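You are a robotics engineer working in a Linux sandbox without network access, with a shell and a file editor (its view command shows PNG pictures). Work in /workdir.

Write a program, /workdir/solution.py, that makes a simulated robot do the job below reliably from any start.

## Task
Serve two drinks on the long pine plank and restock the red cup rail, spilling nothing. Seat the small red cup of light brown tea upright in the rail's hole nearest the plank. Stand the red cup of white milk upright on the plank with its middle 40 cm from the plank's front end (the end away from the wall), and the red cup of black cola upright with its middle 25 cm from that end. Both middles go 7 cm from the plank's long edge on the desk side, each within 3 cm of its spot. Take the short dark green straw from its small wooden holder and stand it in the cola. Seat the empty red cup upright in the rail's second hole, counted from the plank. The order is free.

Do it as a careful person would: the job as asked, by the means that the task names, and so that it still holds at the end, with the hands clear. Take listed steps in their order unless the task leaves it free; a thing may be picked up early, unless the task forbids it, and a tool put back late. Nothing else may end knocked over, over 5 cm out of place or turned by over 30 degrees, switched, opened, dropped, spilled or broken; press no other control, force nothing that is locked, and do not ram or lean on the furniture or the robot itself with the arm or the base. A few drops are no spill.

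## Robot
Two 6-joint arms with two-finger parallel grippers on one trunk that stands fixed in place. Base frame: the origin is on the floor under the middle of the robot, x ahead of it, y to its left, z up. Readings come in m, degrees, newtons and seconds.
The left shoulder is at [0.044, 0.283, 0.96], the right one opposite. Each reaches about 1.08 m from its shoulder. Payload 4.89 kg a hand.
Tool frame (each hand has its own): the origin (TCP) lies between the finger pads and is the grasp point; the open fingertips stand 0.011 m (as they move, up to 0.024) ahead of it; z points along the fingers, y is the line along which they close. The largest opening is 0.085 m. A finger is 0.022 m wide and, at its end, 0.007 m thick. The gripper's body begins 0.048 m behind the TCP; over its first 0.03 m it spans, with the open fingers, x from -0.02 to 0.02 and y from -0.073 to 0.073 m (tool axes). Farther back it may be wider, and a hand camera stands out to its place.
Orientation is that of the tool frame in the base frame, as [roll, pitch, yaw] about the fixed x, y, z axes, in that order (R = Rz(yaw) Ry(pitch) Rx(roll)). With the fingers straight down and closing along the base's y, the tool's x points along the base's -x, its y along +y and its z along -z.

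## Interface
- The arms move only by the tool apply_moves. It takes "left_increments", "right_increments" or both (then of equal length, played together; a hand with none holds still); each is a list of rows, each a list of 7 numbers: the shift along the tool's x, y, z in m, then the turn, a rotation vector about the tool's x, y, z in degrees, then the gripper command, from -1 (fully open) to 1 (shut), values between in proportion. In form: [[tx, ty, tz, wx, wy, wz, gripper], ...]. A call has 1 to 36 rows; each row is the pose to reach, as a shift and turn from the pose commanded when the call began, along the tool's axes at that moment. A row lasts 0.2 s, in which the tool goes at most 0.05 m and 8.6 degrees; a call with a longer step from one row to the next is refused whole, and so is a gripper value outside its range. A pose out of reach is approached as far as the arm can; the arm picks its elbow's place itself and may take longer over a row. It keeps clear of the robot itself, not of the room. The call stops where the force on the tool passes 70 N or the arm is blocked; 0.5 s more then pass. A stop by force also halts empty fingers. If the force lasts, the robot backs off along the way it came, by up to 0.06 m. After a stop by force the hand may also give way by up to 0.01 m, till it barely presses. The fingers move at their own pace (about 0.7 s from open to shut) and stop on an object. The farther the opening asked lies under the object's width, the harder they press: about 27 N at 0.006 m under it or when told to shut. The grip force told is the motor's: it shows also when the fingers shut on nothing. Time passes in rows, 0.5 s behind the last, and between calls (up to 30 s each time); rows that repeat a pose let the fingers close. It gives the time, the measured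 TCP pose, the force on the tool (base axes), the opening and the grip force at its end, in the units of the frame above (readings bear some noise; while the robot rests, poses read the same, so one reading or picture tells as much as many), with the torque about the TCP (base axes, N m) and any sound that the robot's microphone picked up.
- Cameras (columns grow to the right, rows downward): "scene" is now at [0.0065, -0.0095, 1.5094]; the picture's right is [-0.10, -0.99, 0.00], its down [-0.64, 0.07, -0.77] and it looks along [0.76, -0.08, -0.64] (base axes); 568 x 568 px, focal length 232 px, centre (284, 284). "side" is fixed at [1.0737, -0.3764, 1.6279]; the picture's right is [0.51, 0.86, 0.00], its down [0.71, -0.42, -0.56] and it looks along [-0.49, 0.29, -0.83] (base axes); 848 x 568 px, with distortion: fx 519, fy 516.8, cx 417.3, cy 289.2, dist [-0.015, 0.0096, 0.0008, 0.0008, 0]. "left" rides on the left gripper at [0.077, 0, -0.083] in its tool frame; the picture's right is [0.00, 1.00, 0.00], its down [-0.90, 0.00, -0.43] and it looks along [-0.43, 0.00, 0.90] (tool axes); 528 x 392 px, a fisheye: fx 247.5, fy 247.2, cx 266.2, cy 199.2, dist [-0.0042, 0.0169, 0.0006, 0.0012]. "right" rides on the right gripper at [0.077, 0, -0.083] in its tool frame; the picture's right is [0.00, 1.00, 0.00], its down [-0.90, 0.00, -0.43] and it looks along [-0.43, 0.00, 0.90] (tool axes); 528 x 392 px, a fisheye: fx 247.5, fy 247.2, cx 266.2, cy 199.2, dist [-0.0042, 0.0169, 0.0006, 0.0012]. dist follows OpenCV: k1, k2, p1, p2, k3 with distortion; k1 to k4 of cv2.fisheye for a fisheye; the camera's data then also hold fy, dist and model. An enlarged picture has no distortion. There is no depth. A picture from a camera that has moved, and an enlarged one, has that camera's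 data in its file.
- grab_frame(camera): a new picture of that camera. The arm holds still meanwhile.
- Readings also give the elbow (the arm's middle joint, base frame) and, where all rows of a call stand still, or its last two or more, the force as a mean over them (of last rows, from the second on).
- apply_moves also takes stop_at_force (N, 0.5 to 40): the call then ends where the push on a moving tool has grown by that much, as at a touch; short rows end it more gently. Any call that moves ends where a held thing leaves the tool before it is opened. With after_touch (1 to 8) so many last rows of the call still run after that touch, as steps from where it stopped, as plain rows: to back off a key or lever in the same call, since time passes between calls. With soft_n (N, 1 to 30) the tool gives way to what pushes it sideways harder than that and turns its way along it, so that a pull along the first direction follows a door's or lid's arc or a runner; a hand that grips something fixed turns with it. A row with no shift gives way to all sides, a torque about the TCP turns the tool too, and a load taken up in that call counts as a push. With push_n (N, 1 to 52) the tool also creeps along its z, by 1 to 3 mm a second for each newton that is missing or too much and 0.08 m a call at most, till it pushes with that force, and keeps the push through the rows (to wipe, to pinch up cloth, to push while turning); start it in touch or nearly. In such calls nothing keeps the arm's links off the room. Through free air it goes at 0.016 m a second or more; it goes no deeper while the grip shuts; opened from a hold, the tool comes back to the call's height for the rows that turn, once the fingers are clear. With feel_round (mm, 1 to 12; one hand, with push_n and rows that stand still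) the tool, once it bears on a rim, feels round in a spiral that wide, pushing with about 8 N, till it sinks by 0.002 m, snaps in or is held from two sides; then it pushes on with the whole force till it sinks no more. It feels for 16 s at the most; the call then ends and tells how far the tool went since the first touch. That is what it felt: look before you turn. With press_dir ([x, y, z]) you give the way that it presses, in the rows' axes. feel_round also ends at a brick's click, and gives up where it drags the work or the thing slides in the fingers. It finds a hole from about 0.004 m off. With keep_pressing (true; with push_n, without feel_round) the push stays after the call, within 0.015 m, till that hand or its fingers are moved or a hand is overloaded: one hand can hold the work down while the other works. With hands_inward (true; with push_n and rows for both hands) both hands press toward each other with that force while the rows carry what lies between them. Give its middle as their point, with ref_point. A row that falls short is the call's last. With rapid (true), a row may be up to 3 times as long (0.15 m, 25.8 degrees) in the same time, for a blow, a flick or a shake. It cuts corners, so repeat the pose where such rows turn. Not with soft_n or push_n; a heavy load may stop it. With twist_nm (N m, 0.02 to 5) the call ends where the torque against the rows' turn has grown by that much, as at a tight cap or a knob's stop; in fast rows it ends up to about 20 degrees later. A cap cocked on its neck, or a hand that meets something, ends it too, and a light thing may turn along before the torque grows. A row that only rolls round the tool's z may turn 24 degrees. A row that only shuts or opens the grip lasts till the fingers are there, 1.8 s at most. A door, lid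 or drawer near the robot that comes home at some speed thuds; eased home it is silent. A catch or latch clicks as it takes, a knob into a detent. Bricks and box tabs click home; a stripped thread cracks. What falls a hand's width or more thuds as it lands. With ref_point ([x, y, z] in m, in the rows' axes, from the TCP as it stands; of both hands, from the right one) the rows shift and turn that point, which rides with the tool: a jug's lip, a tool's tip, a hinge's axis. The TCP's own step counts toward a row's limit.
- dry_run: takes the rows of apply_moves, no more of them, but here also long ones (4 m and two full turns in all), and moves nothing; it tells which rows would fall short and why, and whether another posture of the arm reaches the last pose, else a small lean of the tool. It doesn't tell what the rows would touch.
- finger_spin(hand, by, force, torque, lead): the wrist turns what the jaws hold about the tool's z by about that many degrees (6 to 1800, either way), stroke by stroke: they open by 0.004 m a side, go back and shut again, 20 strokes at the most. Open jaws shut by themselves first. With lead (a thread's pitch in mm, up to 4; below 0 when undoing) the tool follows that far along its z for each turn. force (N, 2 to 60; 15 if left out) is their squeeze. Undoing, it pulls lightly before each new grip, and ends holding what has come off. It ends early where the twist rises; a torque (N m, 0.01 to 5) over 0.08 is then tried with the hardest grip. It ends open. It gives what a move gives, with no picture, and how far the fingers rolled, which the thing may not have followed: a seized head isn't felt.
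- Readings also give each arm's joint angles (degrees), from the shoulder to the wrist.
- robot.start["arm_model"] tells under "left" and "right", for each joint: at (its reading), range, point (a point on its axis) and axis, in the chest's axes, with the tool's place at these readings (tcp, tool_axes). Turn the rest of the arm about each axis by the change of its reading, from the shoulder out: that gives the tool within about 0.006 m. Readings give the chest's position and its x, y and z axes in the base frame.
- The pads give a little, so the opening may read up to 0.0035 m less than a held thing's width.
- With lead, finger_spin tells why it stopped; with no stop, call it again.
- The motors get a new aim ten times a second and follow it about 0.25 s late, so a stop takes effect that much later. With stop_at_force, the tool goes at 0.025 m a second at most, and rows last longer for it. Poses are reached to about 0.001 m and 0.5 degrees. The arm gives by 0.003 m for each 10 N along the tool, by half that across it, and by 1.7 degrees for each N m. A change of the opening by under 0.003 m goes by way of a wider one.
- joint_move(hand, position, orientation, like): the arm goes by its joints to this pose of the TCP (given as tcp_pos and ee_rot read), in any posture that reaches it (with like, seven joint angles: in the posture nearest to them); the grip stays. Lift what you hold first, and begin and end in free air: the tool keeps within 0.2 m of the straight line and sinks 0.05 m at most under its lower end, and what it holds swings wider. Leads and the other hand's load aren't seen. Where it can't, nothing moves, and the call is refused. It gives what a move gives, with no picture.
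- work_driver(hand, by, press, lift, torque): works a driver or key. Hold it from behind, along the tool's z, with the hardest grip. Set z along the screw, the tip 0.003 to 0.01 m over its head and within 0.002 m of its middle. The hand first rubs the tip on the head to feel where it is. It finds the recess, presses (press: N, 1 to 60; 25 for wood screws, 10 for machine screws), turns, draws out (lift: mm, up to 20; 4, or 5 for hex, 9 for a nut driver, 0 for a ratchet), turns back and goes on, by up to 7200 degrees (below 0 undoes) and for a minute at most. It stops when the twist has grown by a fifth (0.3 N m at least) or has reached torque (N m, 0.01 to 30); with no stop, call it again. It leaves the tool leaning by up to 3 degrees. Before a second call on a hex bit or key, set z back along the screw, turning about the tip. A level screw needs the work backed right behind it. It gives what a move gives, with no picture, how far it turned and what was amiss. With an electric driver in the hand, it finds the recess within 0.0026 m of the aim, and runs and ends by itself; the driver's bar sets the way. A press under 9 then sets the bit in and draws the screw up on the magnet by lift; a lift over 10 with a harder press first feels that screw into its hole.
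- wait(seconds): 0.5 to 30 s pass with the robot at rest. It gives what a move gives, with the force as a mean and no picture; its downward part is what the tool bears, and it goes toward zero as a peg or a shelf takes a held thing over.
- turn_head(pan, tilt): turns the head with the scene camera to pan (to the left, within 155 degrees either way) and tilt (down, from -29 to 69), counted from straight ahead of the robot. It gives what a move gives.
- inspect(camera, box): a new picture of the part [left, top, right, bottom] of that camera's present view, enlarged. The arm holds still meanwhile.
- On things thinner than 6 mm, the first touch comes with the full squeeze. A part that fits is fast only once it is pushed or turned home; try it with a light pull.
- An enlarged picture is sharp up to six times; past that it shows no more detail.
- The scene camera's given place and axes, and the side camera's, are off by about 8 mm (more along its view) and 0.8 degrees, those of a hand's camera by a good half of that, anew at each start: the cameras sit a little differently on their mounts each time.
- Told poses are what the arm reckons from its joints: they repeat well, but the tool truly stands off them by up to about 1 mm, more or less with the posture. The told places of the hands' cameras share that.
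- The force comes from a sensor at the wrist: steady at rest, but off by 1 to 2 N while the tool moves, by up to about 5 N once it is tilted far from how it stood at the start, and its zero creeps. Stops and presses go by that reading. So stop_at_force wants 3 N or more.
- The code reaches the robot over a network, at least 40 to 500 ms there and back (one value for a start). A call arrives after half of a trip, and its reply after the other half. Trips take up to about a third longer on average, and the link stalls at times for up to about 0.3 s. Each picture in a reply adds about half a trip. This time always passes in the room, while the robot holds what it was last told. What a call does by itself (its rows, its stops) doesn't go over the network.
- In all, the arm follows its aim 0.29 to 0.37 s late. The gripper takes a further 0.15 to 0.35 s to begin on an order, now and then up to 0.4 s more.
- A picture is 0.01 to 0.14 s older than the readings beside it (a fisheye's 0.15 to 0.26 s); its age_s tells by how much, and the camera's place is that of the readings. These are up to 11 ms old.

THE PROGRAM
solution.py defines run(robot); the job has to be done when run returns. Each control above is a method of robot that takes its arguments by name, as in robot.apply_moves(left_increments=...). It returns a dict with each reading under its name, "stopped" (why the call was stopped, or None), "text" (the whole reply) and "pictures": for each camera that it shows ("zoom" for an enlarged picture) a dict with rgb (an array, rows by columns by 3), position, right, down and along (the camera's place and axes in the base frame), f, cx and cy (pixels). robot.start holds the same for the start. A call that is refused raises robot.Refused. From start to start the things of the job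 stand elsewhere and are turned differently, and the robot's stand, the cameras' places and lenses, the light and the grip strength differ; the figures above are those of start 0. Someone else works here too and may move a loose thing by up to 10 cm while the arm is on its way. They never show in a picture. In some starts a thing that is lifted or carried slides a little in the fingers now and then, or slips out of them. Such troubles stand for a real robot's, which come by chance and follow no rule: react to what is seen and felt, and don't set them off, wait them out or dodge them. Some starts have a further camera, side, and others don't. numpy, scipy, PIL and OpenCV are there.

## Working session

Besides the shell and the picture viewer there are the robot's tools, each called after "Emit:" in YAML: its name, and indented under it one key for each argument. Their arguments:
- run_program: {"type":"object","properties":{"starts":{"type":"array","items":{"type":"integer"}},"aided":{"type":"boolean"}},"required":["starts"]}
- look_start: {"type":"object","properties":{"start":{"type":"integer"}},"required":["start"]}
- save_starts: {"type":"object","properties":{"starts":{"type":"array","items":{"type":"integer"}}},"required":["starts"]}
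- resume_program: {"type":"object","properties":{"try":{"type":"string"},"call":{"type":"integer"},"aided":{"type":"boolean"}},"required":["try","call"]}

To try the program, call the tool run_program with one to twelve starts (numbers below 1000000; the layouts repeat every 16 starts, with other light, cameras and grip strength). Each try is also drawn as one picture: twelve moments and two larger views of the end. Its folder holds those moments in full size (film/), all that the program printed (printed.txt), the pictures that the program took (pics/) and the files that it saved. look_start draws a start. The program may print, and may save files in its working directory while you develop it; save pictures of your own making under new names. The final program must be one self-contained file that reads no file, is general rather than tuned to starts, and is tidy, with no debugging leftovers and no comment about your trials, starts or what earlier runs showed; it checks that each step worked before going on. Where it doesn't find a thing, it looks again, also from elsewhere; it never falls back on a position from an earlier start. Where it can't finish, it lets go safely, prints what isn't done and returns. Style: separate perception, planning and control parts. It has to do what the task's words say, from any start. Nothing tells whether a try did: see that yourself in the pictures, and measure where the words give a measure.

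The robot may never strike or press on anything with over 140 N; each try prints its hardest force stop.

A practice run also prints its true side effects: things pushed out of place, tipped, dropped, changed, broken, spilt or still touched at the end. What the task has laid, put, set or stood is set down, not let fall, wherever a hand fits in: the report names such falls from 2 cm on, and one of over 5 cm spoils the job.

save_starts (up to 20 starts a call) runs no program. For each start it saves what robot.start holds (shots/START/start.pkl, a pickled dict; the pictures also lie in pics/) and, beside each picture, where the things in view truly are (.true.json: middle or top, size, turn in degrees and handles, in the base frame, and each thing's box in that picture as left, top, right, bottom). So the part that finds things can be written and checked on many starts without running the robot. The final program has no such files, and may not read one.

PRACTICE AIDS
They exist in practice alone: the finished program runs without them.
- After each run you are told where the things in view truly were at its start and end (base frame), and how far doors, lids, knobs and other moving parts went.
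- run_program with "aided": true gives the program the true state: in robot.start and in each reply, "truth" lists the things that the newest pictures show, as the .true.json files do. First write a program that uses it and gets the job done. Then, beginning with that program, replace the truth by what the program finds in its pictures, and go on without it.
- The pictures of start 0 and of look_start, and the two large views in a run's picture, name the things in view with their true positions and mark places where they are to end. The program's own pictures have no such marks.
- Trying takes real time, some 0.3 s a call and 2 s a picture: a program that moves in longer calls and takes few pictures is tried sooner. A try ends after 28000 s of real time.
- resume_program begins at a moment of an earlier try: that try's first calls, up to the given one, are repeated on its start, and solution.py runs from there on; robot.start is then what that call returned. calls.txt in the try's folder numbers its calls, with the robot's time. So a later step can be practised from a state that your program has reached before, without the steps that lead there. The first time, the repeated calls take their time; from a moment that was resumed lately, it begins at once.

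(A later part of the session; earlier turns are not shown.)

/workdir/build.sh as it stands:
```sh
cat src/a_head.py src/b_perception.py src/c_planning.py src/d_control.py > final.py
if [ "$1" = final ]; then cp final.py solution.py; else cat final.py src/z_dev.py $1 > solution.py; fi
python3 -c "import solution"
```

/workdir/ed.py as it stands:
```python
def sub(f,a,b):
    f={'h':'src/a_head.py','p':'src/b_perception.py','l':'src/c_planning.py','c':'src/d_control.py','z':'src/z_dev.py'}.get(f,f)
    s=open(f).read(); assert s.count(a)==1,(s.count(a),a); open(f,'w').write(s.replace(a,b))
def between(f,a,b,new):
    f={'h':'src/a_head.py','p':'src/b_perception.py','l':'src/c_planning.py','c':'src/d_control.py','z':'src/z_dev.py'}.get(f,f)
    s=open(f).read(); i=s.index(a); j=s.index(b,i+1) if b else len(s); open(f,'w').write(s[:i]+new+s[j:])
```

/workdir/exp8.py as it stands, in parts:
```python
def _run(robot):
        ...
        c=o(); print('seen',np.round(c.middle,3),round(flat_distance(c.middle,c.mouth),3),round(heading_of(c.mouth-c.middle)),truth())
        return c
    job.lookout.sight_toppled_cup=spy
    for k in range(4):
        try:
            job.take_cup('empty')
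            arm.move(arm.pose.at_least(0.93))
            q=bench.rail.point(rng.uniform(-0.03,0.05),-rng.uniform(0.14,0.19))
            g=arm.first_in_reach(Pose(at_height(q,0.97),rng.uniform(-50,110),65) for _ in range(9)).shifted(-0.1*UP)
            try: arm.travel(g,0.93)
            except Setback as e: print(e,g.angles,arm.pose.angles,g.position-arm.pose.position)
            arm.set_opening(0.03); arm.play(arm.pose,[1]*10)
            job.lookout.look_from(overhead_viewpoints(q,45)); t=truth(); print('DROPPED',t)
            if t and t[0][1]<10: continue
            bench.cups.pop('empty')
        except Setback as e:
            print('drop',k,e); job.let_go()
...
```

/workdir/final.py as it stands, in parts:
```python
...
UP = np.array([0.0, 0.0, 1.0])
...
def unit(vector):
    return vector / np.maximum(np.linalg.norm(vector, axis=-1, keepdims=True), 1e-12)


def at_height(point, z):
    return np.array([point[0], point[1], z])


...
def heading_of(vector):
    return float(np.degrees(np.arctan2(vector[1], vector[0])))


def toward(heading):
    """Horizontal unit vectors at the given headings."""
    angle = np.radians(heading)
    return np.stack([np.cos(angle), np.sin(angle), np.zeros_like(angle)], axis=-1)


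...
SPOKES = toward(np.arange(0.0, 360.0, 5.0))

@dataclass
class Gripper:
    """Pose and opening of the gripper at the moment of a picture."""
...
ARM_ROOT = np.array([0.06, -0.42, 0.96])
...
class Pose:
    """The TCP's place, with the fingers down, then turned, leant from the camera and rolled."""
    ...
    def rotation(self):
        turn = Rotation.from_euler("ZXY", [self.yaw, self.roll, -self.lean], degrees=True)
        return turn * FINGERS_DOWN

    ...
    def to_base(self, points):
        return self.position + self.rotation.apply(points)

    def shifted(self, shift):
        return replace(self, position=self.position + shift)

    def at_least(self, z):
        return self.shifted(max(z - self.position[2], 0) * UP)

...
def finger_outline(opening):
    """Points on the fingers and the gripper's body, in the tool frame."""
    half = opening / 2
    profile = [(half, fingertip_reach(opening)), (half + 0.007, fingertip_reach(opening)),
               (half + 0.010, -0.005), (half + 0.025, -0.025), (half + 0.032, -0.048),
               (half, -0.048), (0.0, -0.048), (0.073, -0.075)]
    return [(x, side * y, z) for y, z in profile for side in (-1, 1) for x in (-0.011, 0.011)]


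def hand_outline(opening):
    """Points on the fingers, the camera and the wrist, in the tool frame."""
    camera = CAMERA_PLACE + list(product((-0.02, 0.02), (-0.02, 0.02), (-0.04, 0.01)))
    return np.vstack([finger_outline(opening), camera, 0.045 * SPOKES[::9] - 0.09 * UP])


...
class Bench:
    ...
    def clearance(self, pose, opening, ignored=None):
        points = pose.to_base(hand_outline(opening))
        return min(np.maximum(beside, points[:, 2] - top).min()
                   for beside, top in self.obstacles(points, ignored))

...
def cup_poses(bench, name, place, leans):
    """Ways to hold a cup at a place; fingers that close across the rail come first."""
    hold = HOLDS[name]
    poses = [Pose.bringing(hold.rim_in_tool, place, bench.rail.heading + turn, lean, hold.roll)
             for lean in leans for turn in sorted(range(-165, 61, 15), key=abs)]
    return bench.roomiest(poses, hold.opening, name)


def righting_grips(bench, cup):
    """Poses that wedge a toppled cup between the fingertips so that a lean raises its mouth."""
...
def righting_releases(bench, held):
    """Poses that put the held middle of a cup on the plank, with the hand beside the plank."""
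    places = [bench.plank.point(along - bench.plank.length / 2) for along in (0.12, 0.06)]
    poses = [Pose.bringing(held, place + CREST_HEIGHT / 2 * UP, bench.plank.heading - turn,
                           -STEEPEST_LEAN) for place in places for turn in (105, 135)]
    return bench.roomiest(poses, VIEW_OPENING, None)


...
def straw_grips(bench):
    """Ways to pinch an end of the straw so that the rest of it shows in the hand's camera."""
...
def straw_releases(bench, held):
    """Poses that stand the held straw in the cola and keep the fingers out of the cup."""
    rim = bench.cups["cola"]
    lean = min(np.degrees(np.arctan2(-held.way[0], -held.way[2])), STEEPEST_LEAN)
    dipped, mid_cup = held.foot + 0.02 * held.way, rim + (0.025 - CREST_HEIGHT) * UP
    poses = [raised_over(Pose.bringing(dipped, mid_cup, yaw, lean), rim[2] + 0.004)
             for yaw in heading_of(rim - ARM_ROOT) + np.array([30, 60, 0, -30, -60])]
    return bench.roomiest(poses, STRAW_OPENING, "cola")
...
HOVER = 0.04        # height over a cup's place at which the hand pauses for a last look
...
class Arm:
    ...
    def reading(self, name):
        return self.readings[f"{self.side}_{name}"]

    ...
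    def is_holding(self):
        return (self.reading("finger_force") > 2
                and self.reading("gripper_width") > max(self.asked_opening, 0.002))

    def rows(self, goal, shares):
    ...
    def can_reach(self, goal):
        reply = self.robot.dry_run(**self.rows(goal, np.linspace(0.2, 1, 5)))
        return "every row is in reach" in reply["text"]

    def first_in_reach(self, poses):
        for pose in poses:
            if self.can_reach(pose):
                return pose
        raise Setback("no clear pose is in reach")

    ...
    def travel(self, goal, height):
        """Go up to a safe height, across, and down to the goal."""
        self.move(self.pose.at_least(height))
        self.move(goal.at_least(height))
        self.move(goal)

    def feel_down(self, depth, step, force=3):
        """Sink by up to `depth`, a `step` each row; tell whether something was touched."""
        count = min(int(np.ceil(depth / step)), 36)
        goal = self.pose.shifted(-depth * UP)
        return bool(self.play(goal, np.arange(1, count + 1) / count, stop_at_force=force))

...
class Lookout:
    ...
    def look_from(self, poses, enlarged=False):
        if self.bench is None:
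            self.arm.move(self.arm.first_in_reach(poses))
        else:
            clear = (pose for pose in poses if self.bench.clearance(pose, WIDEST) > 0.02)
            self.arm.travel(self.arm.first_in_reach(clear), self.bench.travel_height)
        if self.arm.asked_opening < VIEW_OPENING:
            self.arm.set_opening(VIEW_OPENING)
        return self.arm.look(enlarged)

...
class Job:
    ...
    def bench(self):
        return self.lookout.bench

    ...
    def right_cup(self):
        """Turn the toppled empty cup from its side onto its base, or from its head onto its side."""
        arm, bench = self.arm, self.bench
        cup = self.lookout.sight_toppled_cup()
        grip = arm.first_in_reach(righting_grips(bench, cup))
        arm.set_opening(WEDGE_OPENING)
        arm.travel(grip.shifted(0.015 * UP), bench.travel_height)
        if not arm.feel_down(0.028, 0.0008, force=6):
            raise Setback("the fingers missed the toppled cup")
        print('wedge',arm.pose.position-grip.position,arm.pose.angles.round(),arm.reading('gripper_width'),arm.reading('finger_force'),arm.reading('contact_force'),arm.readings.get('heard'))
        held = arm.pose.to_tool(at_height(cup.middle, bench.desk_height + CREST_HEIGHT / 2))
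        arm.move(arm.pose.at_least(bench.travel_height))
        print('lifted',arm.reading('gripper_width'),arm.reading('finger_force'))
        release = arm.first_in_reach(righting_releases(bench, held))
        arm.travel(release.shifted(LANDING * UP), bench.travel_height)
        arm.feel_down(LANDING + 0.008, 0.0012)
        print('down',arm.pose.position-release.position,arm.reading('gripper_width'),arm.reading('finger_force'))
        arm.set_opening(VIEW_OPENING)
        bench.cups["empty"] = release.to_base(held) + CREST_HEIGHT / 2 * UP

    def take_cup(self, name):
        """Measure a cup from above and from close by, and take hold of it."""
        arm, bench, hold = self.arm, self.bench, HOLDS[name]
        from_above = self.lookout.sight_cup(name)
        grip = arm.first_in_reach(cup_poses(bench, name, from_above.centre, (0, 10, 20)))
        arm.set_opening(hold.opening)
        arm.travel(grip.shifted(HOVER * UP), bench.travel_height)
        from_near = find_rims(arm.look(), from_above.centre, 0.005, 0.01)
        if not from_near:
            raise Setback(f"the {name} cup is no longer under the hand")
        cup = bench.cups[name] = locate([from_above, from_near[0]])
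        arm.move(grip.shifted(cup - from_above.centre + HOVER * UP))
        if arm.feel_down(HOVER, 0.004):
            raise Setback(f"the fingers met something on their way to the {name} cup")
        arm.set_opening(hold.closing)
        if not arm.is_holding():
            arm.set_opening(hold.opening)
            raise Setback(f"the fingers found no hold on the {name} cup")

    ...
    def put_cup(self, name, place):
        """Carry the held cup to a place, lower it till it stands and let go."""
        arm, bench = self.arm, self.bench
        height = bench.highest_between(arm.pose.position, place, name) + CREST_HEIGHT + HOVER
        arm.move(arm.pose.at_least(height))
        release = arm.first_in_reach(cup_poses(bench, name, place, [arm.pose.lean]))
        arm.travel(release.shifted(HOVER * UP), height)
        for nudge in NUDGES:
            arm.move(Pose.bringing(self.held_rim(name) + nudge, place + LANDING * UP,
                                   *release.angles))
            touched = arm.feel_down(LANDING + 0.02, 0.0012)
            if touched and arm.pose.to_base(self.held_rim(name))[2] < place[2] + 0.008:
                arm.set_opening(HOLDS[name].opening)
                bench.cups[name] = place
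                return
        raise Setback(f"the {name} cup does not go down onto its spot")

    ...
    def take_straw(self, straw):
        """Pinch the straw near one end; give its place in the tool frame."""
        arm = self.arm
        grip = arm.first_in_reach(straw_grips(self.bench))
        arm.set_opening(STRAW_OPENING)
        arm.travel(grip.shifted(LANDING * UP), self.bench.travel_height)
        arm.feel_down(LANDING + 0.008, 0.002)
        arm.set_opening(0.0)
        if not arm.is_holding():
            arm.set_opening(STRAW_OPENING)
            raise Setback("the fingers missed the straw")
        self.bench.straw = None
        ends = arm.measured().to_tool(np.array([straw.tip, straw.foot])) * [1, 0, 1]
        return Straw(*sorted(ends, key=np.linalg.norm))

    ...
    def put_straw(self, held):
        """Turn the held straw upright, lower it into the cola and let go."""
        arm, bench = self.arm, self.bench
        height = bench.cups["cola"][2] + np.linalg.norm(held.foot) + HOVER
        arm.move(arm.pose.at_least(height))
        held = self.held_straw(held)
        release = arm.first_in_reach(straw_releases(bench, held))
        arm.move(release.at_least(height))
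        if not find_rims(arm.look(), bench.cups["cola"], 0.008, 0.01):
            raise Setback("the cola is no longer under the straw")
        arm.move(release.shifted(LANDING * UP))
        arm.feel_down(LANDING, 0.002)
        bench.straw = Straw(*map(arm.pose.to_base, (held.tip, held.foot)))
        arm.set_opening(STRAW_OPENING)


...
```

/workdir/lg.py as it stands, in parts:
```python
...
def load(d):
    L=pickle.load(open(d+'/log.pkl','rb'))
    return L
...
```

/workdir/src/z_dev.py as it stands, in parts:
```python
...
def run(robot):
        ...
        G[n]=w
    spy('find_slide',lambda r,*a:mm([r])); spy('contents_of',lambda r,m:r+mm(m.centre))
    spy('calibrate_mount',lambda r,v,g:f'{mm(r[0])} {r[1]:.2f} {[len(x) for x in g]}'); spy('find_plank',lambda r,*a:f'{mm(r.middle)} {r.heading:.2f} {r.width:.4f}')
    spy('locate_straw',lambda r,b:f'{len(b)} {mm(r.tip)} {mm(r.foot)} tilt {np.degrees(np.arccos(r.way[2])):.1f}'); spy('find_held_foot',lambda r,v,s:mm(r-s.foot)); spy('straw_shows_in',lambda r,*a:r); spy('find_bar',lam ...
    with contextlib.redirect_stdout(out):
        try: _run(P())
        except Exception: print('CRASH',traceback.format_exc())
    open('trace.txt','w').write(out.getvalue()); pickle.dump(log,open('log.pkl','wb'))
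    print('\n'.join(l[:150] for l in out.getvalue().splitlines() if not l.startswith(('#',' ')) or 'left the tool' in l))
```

Emit:
run_program:
  starts: [1,108,111]
  aided: true

```text
start 1: the program ran to its end; ended at 274 s after 214 calls; force stops 0; side effects: none; picture: runs/030_start1/film.png
truly, at the start (base frame, m): blue-marked cup middle [0.649, -0.148, 0.832], turned 139.0 degrees; fourth cup rail hole top [0.567, -0.065, 0.775], turned -90.0 degrees; cup middle [0.569, 0.028, 0.799], turned 10.0 degrees; serving plank top [0.8, -0.18, 0.808], turned -90.0 degrees; cup middle [0.563, 0.116, 0.799], turned -40.0 degrees; short stirring straw middle [0.671, 0.225, 0.791], turned -50.0 degrees; cup middle [0.754, 0.077, 0.774], turned -37.0 degrees; third cup rail hole top [0.569, 0.028, 0.775], turned -90.0 degrees; straw holder middle [0.668, 0.229, 0.764], turned -50.0 degrees; barrel connector middle [0.892, 0.298, 0.755], turned -115.0 degrees; usb connector middle [0.888, 0.253, 0.755], turned -74.0 degrees
truly, at the end (base frame, m): blue-marked cup middle [0.567, -0.066, 0.799], turned 140.0 degrees; fourth cup rail hole top [0.567, -0.065, 0.775], turned -90.0 degrees; cup middle [0.569, 0.028, 0.799], turned 10.0 degrees; serving plank top [0.8, -0.18, 0.808], turned -90.0 degrees; cup middle [0.563, 0.116, 0.799], turned -40.0 degrees; short stirring straw middle [0.671, 0.225, 0.791], turned -50.0 degrees; cup middle [0.801, -0.012, 0.77], turned -147.0 degrees; third cup rail hole top [0.569, 0.028, 0.775], turned -90.0 degrees; measuring spoon middle [1.144, -0.119, 0.859], turned 86.0 degrees; spoon rest middle [1.142, -0.171, 0.834], turned -107.0 degrees; tripod head knob middle [1.073, -0.332, 0.803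], turned to 0.0 degrees (shut 0.0, open 270.0); tripod head middle [1.085, -0.374, 0.815], turned -94.0 degrees; tripod head plate middle [1.096, -0.395, 0.833], turned to 0.0 degrees (shut 0.0, open 180.0); foam bowl middle [1.16, -0.006, 0.773], turned -90.0 degrees
truly, parts that move: tripod head knob turns from 0 (shut) to 270 (open) degrees: 0 at the start, 0 to 0 on the way, 0 at the end; tripod head plate turns from 0 (shut) to 180 (open) degrees: 0 at the start, 0 to 0 on the way, 0 at the end
DROPPED [([0.695, 0.108, 0.774], 0)]
DROPPED [([0.803, -0.01, 0.77], 79)]
seen [ 0.8   -0.009  0.778] 0.022 -49 [([0.803, -0.01, 0.77], 79)]
wedge [ 0.          0.         -0.00306482] [131.  14.   0.] 0.0368 3.5 [0.0, 0.6, 0.3] None
lifted 0.0368 2.7
Setback: no clear pose is in reach.
drop 2 the empty cup is not standing anywhere in view

start 108: the program ran to its end; ended at 210 s after 134 calls; force stops 0; side effects: none; picture: runs/030_start108/film.png
truly, at the start (base frame, m): blue-marked cup middle [0.587, -0.209, 0.832], turned -142.0 degrees; fourth cup rail hole top [0.517, -0.065, 0.775], turned -90.0 degrees; cup middle [0.519, 0.028, 0.799], turned 10.0 degrees; serving plank top [0.75, -0.18, 0.808], turned -90.0 degrees; cup middle [0.513, 0.116, 0.799], turned -40.0 degrees; short stirring straw middle [0.621, 0.225, 0.791], turned -50.0 degrees; cup middle [0.68, 0.082, 0.774], turned 46.0 degrees; third cup rail hole top [0.519, 0.028, 0.775], turned -90.0 degrees; straw holder middle [0.618, 0.229, 0.764], turned -50.0 degrees
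truly, at the end (base frame, m): blue-marked cup middle [0.516, -0.066, 0.799], turned -141.0 degrees; fourth cup rail hole top [0.517, -0.065, 0.775], turned -90.0 degrees; cup middle [0.519, 0.028, 0.799], turned 10.0 degrees; serving plank top [0.75, -0.18, 0.808], turned -90.0 degrees; cup middle [0.513, 0.116, 0.799], turned -40.0 degrees; short stirring straw middle [0.621, 0.225, 0.791], turned -50.0 degrees; cup middle [0.758, 0.108, 0.77], turned 153.0 degrees; third cup rail hole top [0.519, 0.028, 0.775], turned -90.0 degrees; straw holder middle [0.618, 0.229, 0.764], turned -50.0 degrees; usb connector middle [0.838, 0.253, 0.755], turned -74.0 degrees; barrel connector middle [0.842, 0.298, 0.755], turned -115.0 degrees; glass bowl middle [1.065, 0.203, 0.793], turned -90.0 degrees; foam bowl middle [1.11, -0.006, 0.773], turned -90.0 degrees; measuring spoon middle [1.094, -0.119, 0.859], turned 86.0 degrees
truly, parts that move: tripod head knob turns from 0 (shut) to 270 (open) degrees: 0 at the start, 0 to 0 on the way, 0 at the end; tripod head plate turns from 0 (shut) to 180 (open) degrees: 0 at the start, 0 to 0 on the way, 0 at the end
DROPPED [([0.705, 0.108, 0.774], 0)]
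drop 1 the hand did not get where it was sent

start 111: the program ran to its end; ended at 202 s after 154 calls; force stops 0; side effects: none; picture: runs/030_start111/film.png
truly, at the start (base frame, m): blue-marked cup middle [0.542, -0.143, 0.832], turned 74.0 degrees; fourth cup rail hole top [0.467, -0.065, 0.775], turned -90.0 degrees; cup middle [0.469, 0.028, 0.799], turned 10.0 degrees; serving plank top [0.7, -0.18, 0.808], turned -90.0 degrees; cup middle [0.463, 0.116, 0.799], turned -40.0 degrees; short stirring straw middle [0.571, 0.225, 0.791], turned -50.0 degrees; cup middle [0.68, 0.07, 0.774], turned -90.0 degrees; third cup rail hole top [0.469, 0.028, 0.775], turned -90.0 degrees; straw holder middle [0.568, 0.229, 0.764], turned -50.0 degrees; usb connector middle [0.788, 0.253, 0.755], turned -74.0 degrees; barrel connector middle [0.792, 0.298, 0.755], turned -115.0 degrees
truly, at the end (base frame, m): blue-marked cup middle [0.468, -0.065, 0.799], turned 74.0 degrees; fourth cup rail hole top [0.467, -0.065, 0.775], turned -90.0 degrees; cup middle [0.469, 0.028, 0.799], turned 10.0 degrees; serving plank top [0.7, -0.18, 0.808], turned -90.0 degrees; cup middle [0.463, 0.116, 0.799], turned -40.0 degrees; short stirring straw middle [0.571, 0.225, 0.791], turned -50.0 degrees; cup middle [0.608, 0.008, 0.77], turned 138.0 degrees; third cup rail hole top [0.469, 0.028, 0.775], turned -90.0 degrees; measuring spoon middle [1.044, -0.119, 0.859], turned 86.0 degrees; spoon rest middle [1.042, -0.171, 0.834], turned -107.0 degrees; tripod head knob middle [0.973, -0.332, 0.803], turned to 0.0 degrees (shut 0.0, open 270.0); tripod head middle [0.985, -0.374, 0.815], turned -94.0 degrees; tripod head plate middle [0.996,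 -0.395, 0.833], turned to 0.0 degrees (shut 0.0, open 180.0); foam bowl middle [1.06, -0.006, 0.773], turned -90.0 degrees; dowel middle [1.073, -0.282, 0.79], turned -112.0 degrees
truly, parts that move: tripod head knob turns from 0 (shut) to 270 (open) degrees: 0 at the start, 0 to 0 on the way, 0 at the end; tripod head plate turns from 0 (shut) to 180 (open) degrees: 0 at the start, 0 to 0 on the way, 0 at the end
DROPPED [([0.609, 0.009, 0.77], 79)]
seen [0.611 0.012 0.78 ] 0.022 -145 [([0.609, 0.009, 0.77], 79)]
Setback: the fingers missed the toppled cup.
drop 1 the empty cup is not standing anywhere in view
```

```bash
cd /workdir && python3 - <<'E'
import pickle,numpy as np
s=pickle.load(open('shots/0/start.pkl','rb'))
print(s['arm_model']['right'])
E
grep -l "leant" runs/*/trace.txt; for s in 1 108 111; do echo == $s; grep -B7 -m1 "^Setback\|^drop" runs/030_start$s/trace.txt | cut -c1-260; done
```

```text
{'at': [-4.15, -6.07, 0.0, 111.9, 105.86, 90.01, -4.15], 'range': [[-170.0, 170.0], [-95.0, 112.0], [0.0, 0.0], [2.0, 164.0], [-66.0, 273.0], [-170.0, 170.0], [-175.0, 175.0]], 'point': [[0.06, -0.42, 0.0], [0.07, -0.2824, 0.0], [0.07, -0.2824, 0.0], [0.0157, -0.4098, 0.4226], [0.3918, -0.437, 0.3157], [0.401, -0.3104, 0.3157], [0.5008, -0.3176, 0.2158]], 'axis': [[0.0, 0.0, 1.0], [0.0723, 0.9974, 0.0], [0.0, 0.0, 0.0], [0.0723, 0.9974, 0.0], [-0.0723, -0.9974, 0.0], [-0.9974, 0.0723, -0.0006], [0.0006, -0.0003, -1.0]], 'slides': [False, False, False, False, False, False, False], 'tcp': [0.5009, -0.3177, 0.0737], 'tool_axes': [[-1.0, -0.0001, -0.0006], [-0.0001, 1.0, -0.0003], [0.0006, -0.0003, -1.0]]}
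runs/029_start1/trace.txt
runs/029_start108/trace.txt
runs/029_start111/trace.txt
== 1
wedge [ 0.          0.         -0.00306482] [131.  14.   0.] 0.0368 3.5 [0.0, 0.6, 0.3] None
#154 219s _run>right_cup>move (800.2 -7.6 925.8) w36.8 f2.7 F[0.6, 0.5, -0.5] J[16, 57, 0, 34, 86, 77, -115]  
lifted 0.0368 2.7
  dry _run>right_cup>first_in_reach>can_reach right hand would fall short: row 4, 5 (row 4: joint 6 at its end (1 is at the shoulder); short by 0.
  dry _run>right_cup>first_in_reach>can_reach right hand would fall short: row 4, 5 (row 4: joint 6 at its end (1 is at the shoulder); short by 0.
  dry _run>right_cup>first_in_reach>can_reach right hand would fall short: row 4, 5 (row 4: joint 6 at its end (1 is at the shoulder); short by 0.
  dry _run>right_cup>first_in_reach>can_reach right hand would fall short: row 4, 5 (row 4: joint 6 at its end (1 is at the shoulder); short by 0.
Setback: no clear pose is in reach.
== 108
#130 202s _run>move (688.5 71.7 926.3) w30.0 f0.1 F[0.3, -1.6, 0.9] J[43, 52, 0, 77, 166, 147, 48]  
  TEXT ['right hand out of reach, approached as far as the arm can: row 20 (row 20: joint 3 at its end (1 is at the shoulder); short by 0.003 m and 2.0 degrees)']
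#131 207s _run>move (728.2 110.9 925.6) w30.0 f0.2 F[-0.2, 0.1, 0.6] J[30, 73, 0, 2, 65, 92, -13]  
  TEXT ['right hand out of reach, approached as far as the arm can: row 2 (row 2: joint 3 at its end (1 is at the shoulder); short by 0.003 m and 2.0 degrees)']
#132 208s _run>move (726.6 109.9 924.9) w30.0 f0.0 F[0.0, 0.2, 0.9] J[30, 73, 0, 1, 65, 92, -13]  
  TEXT ['right hand out of reach, approached as far as the arm can: row 2 (row 2: joint 3 at its end (1 is at the shoulder); short by 0.005 m and 2.0 degrees)']
#133 209s _run>move (726.7 108.9 925.1) w30.0 f0.1 F[-0.3, 0.4, 1.0] J[30, 73, 0, 2, 65, 92, -13]  
drop 1 the hand did not get where it was sent
== 111
  pic21 _run>right_cup>spy>sight_toppled_cup
seen [0.611 0.012 0.78 ] 0.022 -145 [([0.609, 0.009, 0.77], 79)]
#103 151s _run>right_cup>set_opening (651.6 53.8 903.0) w36.1 f0.1 F[-0.2, 0.5, 0.0] J[29, 48, 0, 54, 90, 93, -15]  
#104 153s _run>right_cup>move (651.4 53.9 926.2) w36.1 f0.1 F[-0.1, 0.5, -0.5] J[29, 47, 0, 52, 88, 93, -15]  
#105 155s _run>right_cup>move (611.6 11.7 926.5) w36.1 f0.1 F[-0.2, 0.6, 0.2] J[26, 27, 0, 93, 134, 87, -8]  
#106 158s _run>right_cup>move (611.1 11.7 817.7) w36.1 f0.1 F[-0.2, 0.4, 0.4] J[26, 36, 0, 98, 148, 87, -8]  
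#107 166s _run>right_cup>feel_down (611.3 11.6 790.3) w37.2 f6.1 F[-0.5, 0.2, 0.7] J[26, 38, 0, 98, 151, 87, -8]  
Setback: the fingers missed the toppled cup.
```

```bash
cd /workdir && grep -n -B1 "leant" runs/029_start111/trace.txt | cut -c1-200 | head; ls runs/029_start108/film; cat runs/029_start108/calls.txt | sed -n 80,93p
```

```text
75-#82 124s _run>move (621.7 64.1 929.4) w8.4 f40.7 F[-1.9, -1.4, -0.4]  
76:#83 126s _run>move (622.7 64.4 870.8) w8.4 f40.9 F[-2.4, -1.4, -0.1]  EXTRA [('the right forearm leant on something, up to 13 N', '')]
77:#84 128s _run>set_opening (622.7 64.8 871.5) w29.9 f0.0 F[-1.9, -1.4, -0.2]  EXTRA [('the right forearm leant on something, up to 13 N', '')]
78:#85 130s _run (622.7 64.7 871.5) w29.9 f0.1 F[-2.3, -1.4, -0.2]  EXTRA [('the right forearm leant on something, up to 13 N', '')]
79:#87 133s _run>move (622.7 63.9 924.7) w29.9 f0.0 F[-2.2, -1.2, -0.8]  EXTRA [('the right forearm leant on something, up to 12 N', '')]
00_0s.png
01_11s.png
02_25s.png
03_42s.png
04_55s.png
05_65s.png
06_79s.png
07_93s.png
08_104s.png
09_119s.png
10_137s.png
11_148s.png
80 123.4 s apply_moves
81 123.6 s dry_run
82 128.7 s apply_moves
83 131.0 s apply_moves
84 132.4 s apply_moves
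85 134.1 s apply_moves
86 136.8 s apply_moves
87 136.9 s dry_run
88 139.2 s apply_moves
89 140.5 s apply_moves
90 144.5 s apply_moves
91 145.6 s apply_moves
92 146.7 s apply_moves
93 148.0 s apply_moves
```

View /workdir/runs/029_start108/film.png

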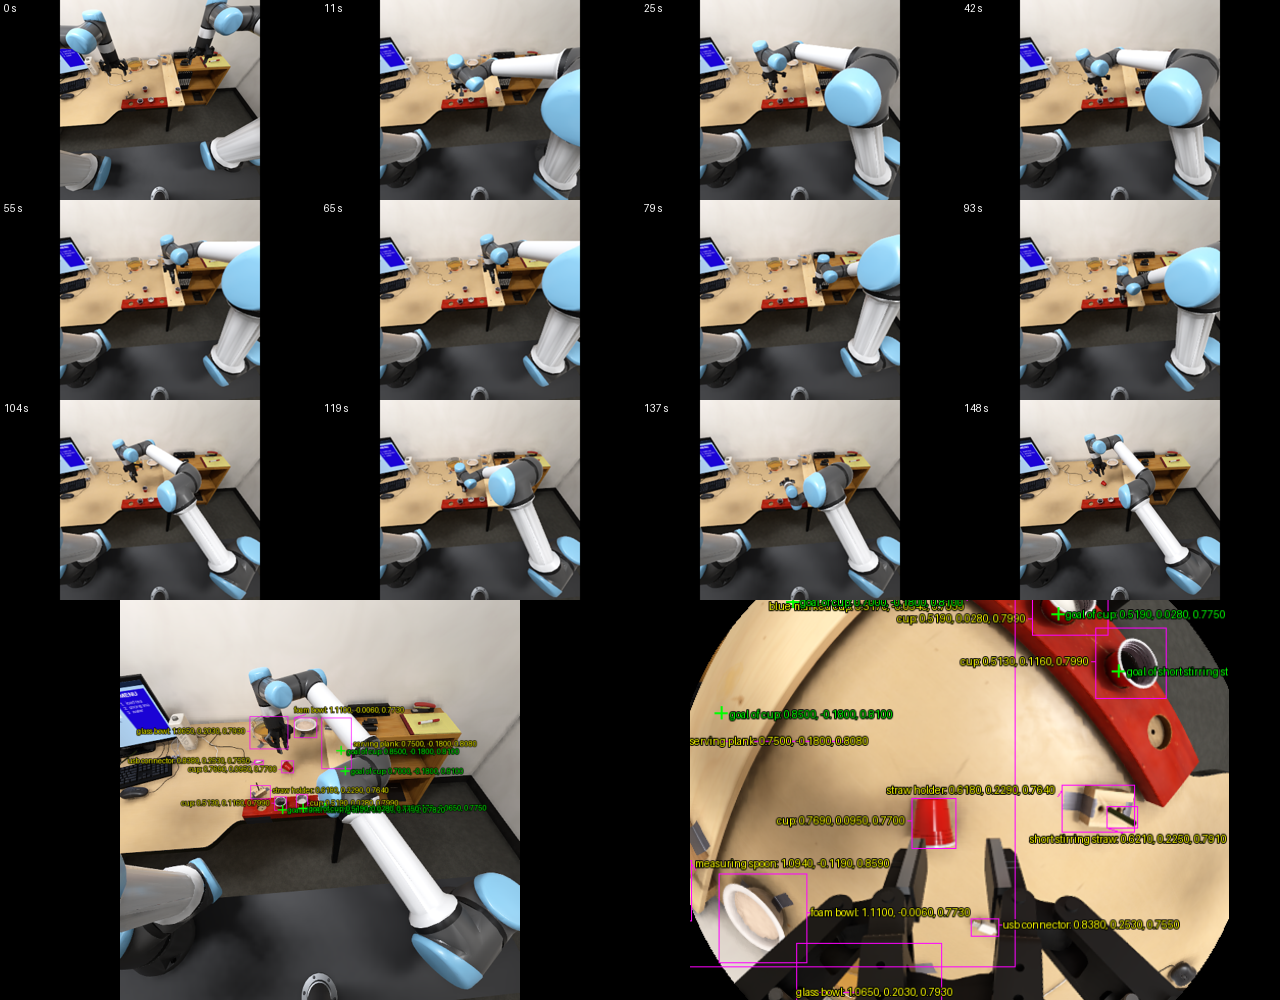

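```bash
cd /workdir && cat > e14.py <<'E'
from ed import *
sub('l','''@dataclass
class Bench:''','''def wrist_outline(pose):
    """Points under the wrist's joints and the forearm's end, in the base frame."""
    fingers = pose.rotation.apply(UP)
    wrist = pose.position - 0.242 * fingers
    elbow_axis = toward(heading_of(wrist - ARM_ROOT) + 78)
    joint = wrist + 0.1 * unit(np.cross(elbow_axis, fingers))
    return np.vstack([centre + 0.04 * SPOKES[::9] - 0.085 * UP
                      for centre in (wrist, joint, joint - 0.127 * elbow_axis)])


@dataclass
class Bench:''')
sub('l','''"""Points on the fingers, the camera and the wrist, in the tool frame."""''','''"""Points on the gripper and its camera, in the tool frame."""''')
sub('l','''"""Points on the fingers and the gripper's body, in the tool frame."""''','''"""Points on the fingers and their links, in the tool frame."""''')
sub('l','''        points = pose.to_base(hand_outline(opening))
''','''        points = np.vstack([pose.to_base(hand_outline(opening)), wrist_outline(pose)])
''')
sub('l','for turn in (105, 135)]','for turn in (90, 70, 110)]')
sub('l','np.array([30, 60, 0, -30, -60])','np.array([40, 70, 0, -40, -70])')
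sub('c','''    def first_in_reach(self, poses):
        for pose in poses:
            if self.can_reach(pose):
''','''    def first_in_reach(self, poses, height=0.0):
        """The first of the poses that the arm can come down to from a height."""
        for pose in poses:
            if self.can_reach(pose.at_least(height)):
''')
sub('c','''        reply = self.robot.dry_run(**self.rows(goal, np.linspace(0.2, 1, 5)))''','''        with_margin = goal.shifted(0.006 * unit(goal.position - ARM_ROOT))
        reply = self.robot.dry_run(**self.rows(with_margin, np.linspace(0.2, 1, 5)))''')
sub('c','''            self.arm.travel(self.arm.first_in_reach(clear), self.bench.travel_height)
''','''            height = self.bench.travel_height
            self.arm.travel(self.arm.first_in_reach(clear, height), height)
''')
sub('c','''        grip = arm.first_in_reach(cup_poses(bench, name, from_above.centre, (0, 10, 20)))
''','''        grips = cup_poses(bench, name, from_above.centre, (0, 10, 20, 30))
        grip = arm.first_in_reach(grips, bench.travel_height)
''')
sub('c','[arm.pose.lean]))','[arm.pose.lean]), height)')
sub('c','arm.first_in_reach(straw_grips(self.bench))','arm.first_in_reach(straw_grips(self.bench), self.bench.travel_height + HOVER)')
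sub('c','straw_releases(bench, held))','straw_releases(bench, held), height)')
sub('c','righting_grips(bench, cup))','righting_grips(bench, cup), bench.travel_height)')
sub('c','righting_releases(bench, held))','righting_releases(bench, held), bench.travel_height)')
sub('c','''        if not arm.feel_down(0.028, 0.0008, force=6):
''','''        arm.feel_down(0.028, 0.0008, force=6)
        if not arm.is_holding():
''')
sub('c','self.reading("finger_force") > 2','self.reading("finger_force") > 1')
sub('z'," or 'left the tool' in l"," or 'left the tool' in l or 'leant' in l")
sub('exp8.py','Pose(at_height(q,0.97),rng.uniform(-50,110),65) for _ in range(9)).shifted(-0.1*UP)','Pose(at_height(q,0.97),rng.uniform(-50,110),65) for _ in range(9)).shifted(-0.08*UP)')
E
python3 e14.py; sh build.sh exp8.py
```

```text
(no output)
```

Emit:
run_program:
  starts: [1,108,111,3]
  aided: true

```text
start 1: the program ran to its end; ended at 318 s after 259 calls; force stops 0; side effects: none; picture: runs/031_start1/film.png
truly, at the start (base frame, m): blue-marked cup middle [0.649, -0.148, 0.832], turned 139.0 degrees; fourth cup rail hole top [0.567, -0.065, 0.775], turned -90.0 degrees; cup middle [0.569, 0.028, 0.799], turned 10.0 degrees; serving plank top [0.8, -0.18, 0.808], turned -90.0 degrees; cup middle [0.563, 0.116, 0.799], turned -40.0 degrees; short stirring straw middle [0.671, 0.225, 0.791], turned -50.0 degrees; cup middle [0.754, 0.077, 0.774], turned -37.0 degrees; third cup rail hole top [0.569, 0.028, 0.775], turned -90.0 degrees; straw holder middle [0.668, 0.229, 0.764], turned -50.0 degrees; barrel connector middle [0.892, 0.298, 0.755], turned -115.0 degrees; usb connector middle [0.888, 0.253, 0.755], turned -74.0 degrees
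truly, at the end (base frame, m): blue-marked cup middle [0.567, -0.066, 0.799], turned 141.0 degrees; fourth cup rail hole top [0.567, -0.065, 0.775], turned -90.0 degrees; cup middle [0.569, 0.028, 0.799], turned 10.0 degrees; serving plank top [0.8, -0.18, 0.808], turned -90.0 degrees; cup middle [0.563, 0.116, 0.799], turned -40.0 degrees; short stirring straw middle [0.671, 0.225, 0.791], turned -50.0 degrees; cup middle [0.619, -0.181, 0.828], turned -179.0 degrees; third cup rail hole top [0.569, 0.028, 0.775], turned -90.0 degrees; measuring spoon middle [1.144, -0.119, 0.859], turned 86.0 degrees; spoon rest middle [1.142, -0.171, 0.834], turned -107.0 degrees; tripod head knob middle [1.073, -0.332, 0.803], turned to 0.0 degrees (shut 0.0, open 270.0); tripod head middle [1.085, -0.374, 0.815], turned -94.0 degrees; tripod head plate middle [1.096, -0.395, 0.833], turned to 0.0 degrees (shut 0.0, open 180.0); foam bowl middle [1.16, -0.006, 0.773], turned -90.0 degrees
truly, parts that move: tripod head knob turns from 0 (shut) to 270 (open) degrees: 0 at the start, 0 to 0 on the way, 0 at the end; tripod head plate turns from 0 (shut) to 180 (open) degrees: 0 at the start, 0 to 0 on the way, 0 at the end
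DROPPED [([0.684, 0.147, 0.774], 180)]
seen [0.684 0.146 0.779] 0.02 -157 [([0.684, 0.147, 0.774], 180)]
wedge [ 0.          0.         -0.00974004] [23. 14.  0.] 0.0371 6.0 [-0.4, -0.3, 1.5] None
#118 168s _run>right_cup>move (684.2 146.3 898.0) w35.8 f0.0 F[1.3, 0.2, 0.0] J[33, 47, 0, 63, 124, 92, 10] STOP stopped in row 9 (right hand): the he
lifted 0.0358 0.0
down [ 0.          0.         -0.00507374] 0.0358 0.1
AFTER 0 0 [([0.685, 0.148, 0.774], 180)]
seen [0.684 0.147 0.779] 0.021 -159 [([0.685, 0.148, 0.774], 180)]
wedge [ 0.          0.         -0.00674004] [21. 14.  0.] 0.0371 2.1 [-0.1, 0.2, 1.0] None
lifted 0.0371 2.7
down [ 0.          0.         -0.00174616] 0.0371 2.3
AFTER 0 1 [([0.619, -0.181, 0.828], 80)]
Setback: no toppled cup is in view.
drop 1 the empty cup is not standing anywhere in view

start 108: the program ran to its end; ended at 242 s after 177 calls; force stops 0; side effects: none; picture: runs/031_start108/film.png
truly, at the start (base frame, m): blue-marked cup middle [0.587, -0.209, 0.832], turned -142.0 degrees; fourth cup rail hole top [0.517, -0.065, 0.775], turned -90.0 degrees; cup middle [0.519, 0.028, 0.799], turned 10.0 degrees; serving plank top [0.75, -0.18, 0.808], turned -90.0 degrees; cup middle [0.513, 0.116, 0.799], turned -40.0 degrees; short stirring straw middle [0.621, 0.225, 0.791], turned -50.0 degrees; cup middle [0.68, 0.082, 0.774], turned 46.0 degrees; third cup rail hole top [0.519, 0.028, 0.775], turned -90.0 degrees; straw holder middle [0.618, 0.229, 0.764], turned -50.0 degrees
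truly, at the end (base frame, m): blue-marked cup middle [0.516, -0.067, 0.799], turned -141.0 degrees; fourth cup rail hole top [0.517, -0.065, 0.775], turned -90.0 degrees; cup middle [0.519, 0.028, 0.799], turned 10.0 degrees; serving plank top [0.75, -0.18, 0.808], turned -90.0 degrees; cup middle [0.513, 0.116, 0.799], turned -40.0 degrees; short stirring straw middle [0.621, 0.225, 0.791], turned -50.0 degrees; cup middle [0.751, 0.081, 0.77], turned -104.0 degrees; third cup rail hole top [0.519, 0.028, 0.775], turned -90.0 degrees; measuring spoon middle [1.094, -0.119, 0.859], turned 86.0 degrees; spoon rest middle [1.092, -0.171, 0.834], turned -107.0 degrees; tripod head knob middle [1.023, -0.332, 0.803], turned to 0.0 degrees (shut 0.0, open 270.0); tripod head middle [1.035, -0.374, 0.815], turned -94.0 degrees; tripod head plate middle [1.046, -0.395, 0.833], turned to 0.0 degrees (shut 0.0, open 180.0); dowel middle [1.123, -0.282, 0.79], turned -112.0 degrees; foam bowl middle [1.11, -0.006, 0.773], turned -90.0 degrees
truly, parts that move: tripod head knob turns from 0 (shut) to 270 (open) degrees: 0 at the start, 0 to 0 on the way, 0 at the end; tripod head plate turns from 0 (shut) to 180 (open) degrees: 0 at the start, 0 to 0 on the way, 0 at the end
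DROPPED [([0.751, 0.081, 0.77], 79)]
seen [0.749 0.081 0.779] 0.023 -10 [([0.751, 0.081, 0.77], 79)]
wedge [ 0.          0.         -0.00528897] [170.   0.   0.] 0.0369 3.4 [-0.2, 0.1, 0.9] None
lifted 0.0369 3.2
Setback: no clear pose is in reach.
drop 1 the empty cup is not standing anywhere in view

start 111: the program ran to its end; ended at 331 s after 217 calls; force stops 0; side effects: none; picture: runs/031_start111/film.png
truly, at the start (base frame, m): blue-marked cup middle [0.542, -0.143, 0.832], turned 74.0 degrees; fourth cup rail hole top [0.467, -0.065, 0.775], turned -90.0 degrees; cup middle [0.469, 0.028, 0.799], turned 10.0 degrees; serving plank top [0.7, -0.18, 0.808], turned -90.0 degrees; cup middle [0.463, 0.116, 0.799], turned -40.0 degrees; short stirring straw middle [0.571, 0.225, 0.791], turned -50.0 degrees; cup middle [0.68, 0.07, 0.774], turned -90.0 degrees; third cup rail hole top [0.469, 0.028, 0.775], turned -90.0 degrees; straw holder middle [0.568, 0.229, 0.764], turned -50.0 degrees; usb connector middle [0.788, 0.253, 0.755], turned -74.0 degrees; barrel connector middle [0.792, 0.298, 0.755], turned -115.0 degrees
truly, at the end (base frame, m): blue-marked cup middle [0.467, -0.066, 0.799], turned 74.0 degrees; fourth cup rail hole top [0.467, -0.065, 0.775], turned -90.0 degrees; cup middle [0.469, 0.028, 0.799], turned 10.0 degrees; serving plank top [0.7, -0.18, 0.808], turned -90.0 degrees; cup middle [0.463, 0.116, 0.799], turned -40.0 degrees; short stirring straw middle [0.571, 0.225, 0.791], turned -50.0 degrees; cup middle [0.737, 0.12, 0.77], turned -28.0 degrees; third cup rail hole top [0.469, 0.028, 0.775], turned -90.0 degrees; usb connector middle [0.788, 0.253, 0.755], turned -74.0 degrees; barrel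 connector middle [0.792, 0.298, 0.755], turned -115.0 degrees; straw holder middle [0.568, 0.229, 0.764], turned -50.0 degrees; glass bowl middle [1.015, 0.203, 0.793], turned -90.0 degrees; foam bowl middle [1.06, -0.006, 0.773], turned -90.0 degrees; measuring spoon middle [1.044, -0.119, 0.859], turned 86.0 degrees; spoon rest middle [1.042, -0.171, 0.834], turned -107.0 degrees
truly, parts that move: tripod head knob turns from 0 (shut) to 270 (open) degrees: 0 at the start, 0 to 0 on the way, 0 at the end; tripod head plate turns from 0 (shut) to 180 (open) degrees: 0 at the start, 0 to 0 on the way, 0 at the end
DROPPED [([0.621, 0.149, 0.774], 0)]
DROPPED [([0.56, 0.138, 0.77], 79)]
seen [0.563 0.139 0.781] 0.022 -171 [([0.56, 0.138, 0.77], 79)]
wedge [ 0.          0.         -0.01056342] [ 9. 14.  0.] 0.0376 4.8 [-0.4, -0.2, 0.7] None
lifted 0.0376 4.6
down [ 0.          0.         -0.00279925] 0.0367 2.5
AFTER 1 0 [([0.521, -0.175, 0.832], 0)]
drop 2 the empty cup is no longer under the hand
DROPPED [([0.737, 0.12, 0.77], 79)]
seen [0.737 0.12  0.781] 0.024 31 [([0.737, 0.12, 0.77], 79)]
Setback: no clear pose is in reach.

start 3: the program ran to its end; ended at 300 s after 202 calls; force stops 0; side effects: none; picture: runs/031_start3/film.png
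truly, at the start (base frame, m): blue-marked cup middle [0.543, -0.176, 0.832], turned 10.0 degrees; fourth cup rail hole top [0.467, -0.065, 0.775], turned -90.0 degrees; cup middle [0.469, 0.028, 0.799], turned 10.0 degrees; serving plank top [0.7, -0.18, 0.808], turned -90.0 degrees; cup middle [0.463, 0.116, 0.799], turned -40.0 degrees; short stirring straw middle [0.571, 0.225, 0.791], turned -50.0 degrees; cup middle [0.643, 0.068, 0.774], turned -80.0 degrees; third cup rail hole top [0.469, 0.028, 0.775], turned -90.0 degrees; straw holder middle [0.568, 0.229, 0.764], turned -50.0 degrees; tripod head knob middle [0.973, -0.332, 0.803], turned to 0.0 degrees (shut 0.0, open 270.0); tripod head plate middle [0.996, -0.395, 0.833], turned to 0.0 degrees (shut 0.0, open 180.0); usb connector middle [0.788, 0.253, 0.755], turned -74.0 degrees; tripod head middle [0.985, -0.374, 0.815], turned -94.0 degrees; barrel connector middle [0.792, 0.298, 0.755], turned -115.0 degrees
truly, at the end (base frame, m): blue-marked cup middle [0.467, -0.065, 0.799], turned 11.0 degrees; fourth cup rail hole top [0.467, -0.065, 0.775], turned -90.0 degrees; cup middle [0.469, 0.028, 0.799], turned 10.0 degrees; serving plank top [0.7, -0.18, 0.808], turned -90.0 degrees; cup middle [0.463, 0.116, 0.799], turned -40.0 degrees; short stirring straw middle [0.571, 0.225, 0.791], turned -50.0 degrees; cup middle [0.753, 0.176, 0.77], turned -52.0 degrees; third cup rail hole top [0.469, 0.028, 0.775], turned -90.0 degrees; measuring spoon middle [1.044, -0.119, 0.859], turned 86.0 degrees; spoon rest middle [1.042, -0.171, 0.834], turned -107.0 degrees; tripod head knob middle [0.973, -0.332, 0.803], turned to 0.0 degrees (shut 0.0, open 270.0); tripod head middle [0.985, -0.374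, 0.815], turned -94.0 degrees; tripod head plate middle [0.996, -0.395, 0.833], turned to 0.0 degrees (shut 0.0, open 180.0); foam bowl middle [1.06, -0.006, 0.773], turned -90.0 degrees; dowel middle [1.073, -0.282, 0.79], turned -112.0 degrees
truly, parts that move: tripod head knob turns from 0 (shut) to 270 (open) degrees: 0 at the start, 0 to 0 on the way, 0 at the end; tripod head plate turns from 0 (shut) to 180 (open) degrees: 0 at the start, 0 to 0 on the way, 0 at the end
DROPPED [([0.614, 0.184, 0.77], 79)]
seen [0.616 0.181 0.78 ] 0.023 121 [([0.614, 0.184, 0.77], 79)]
wedge [ 0.          0.         -0.00428338] [-59.  14.   0.] 0.0372 3.3 [0.2, 0.1, -1.1] None
lifted 0.0372 3.0
down [ 0.          0.         -0.00678784] 0.036 0.1
AFTER 0 0 [([0.521, -0.177, 0.832], 0)]
DROPPED [([0.753, 0.176, 0.77], 80)]
seen [0.754 0.175 0.78 ] 0.028 38 [([0.753, 0.176, 0.77], 80)]
Setback: no clear pose is in reach.
drop 2 the empty cup is not standing anywhere in view
```

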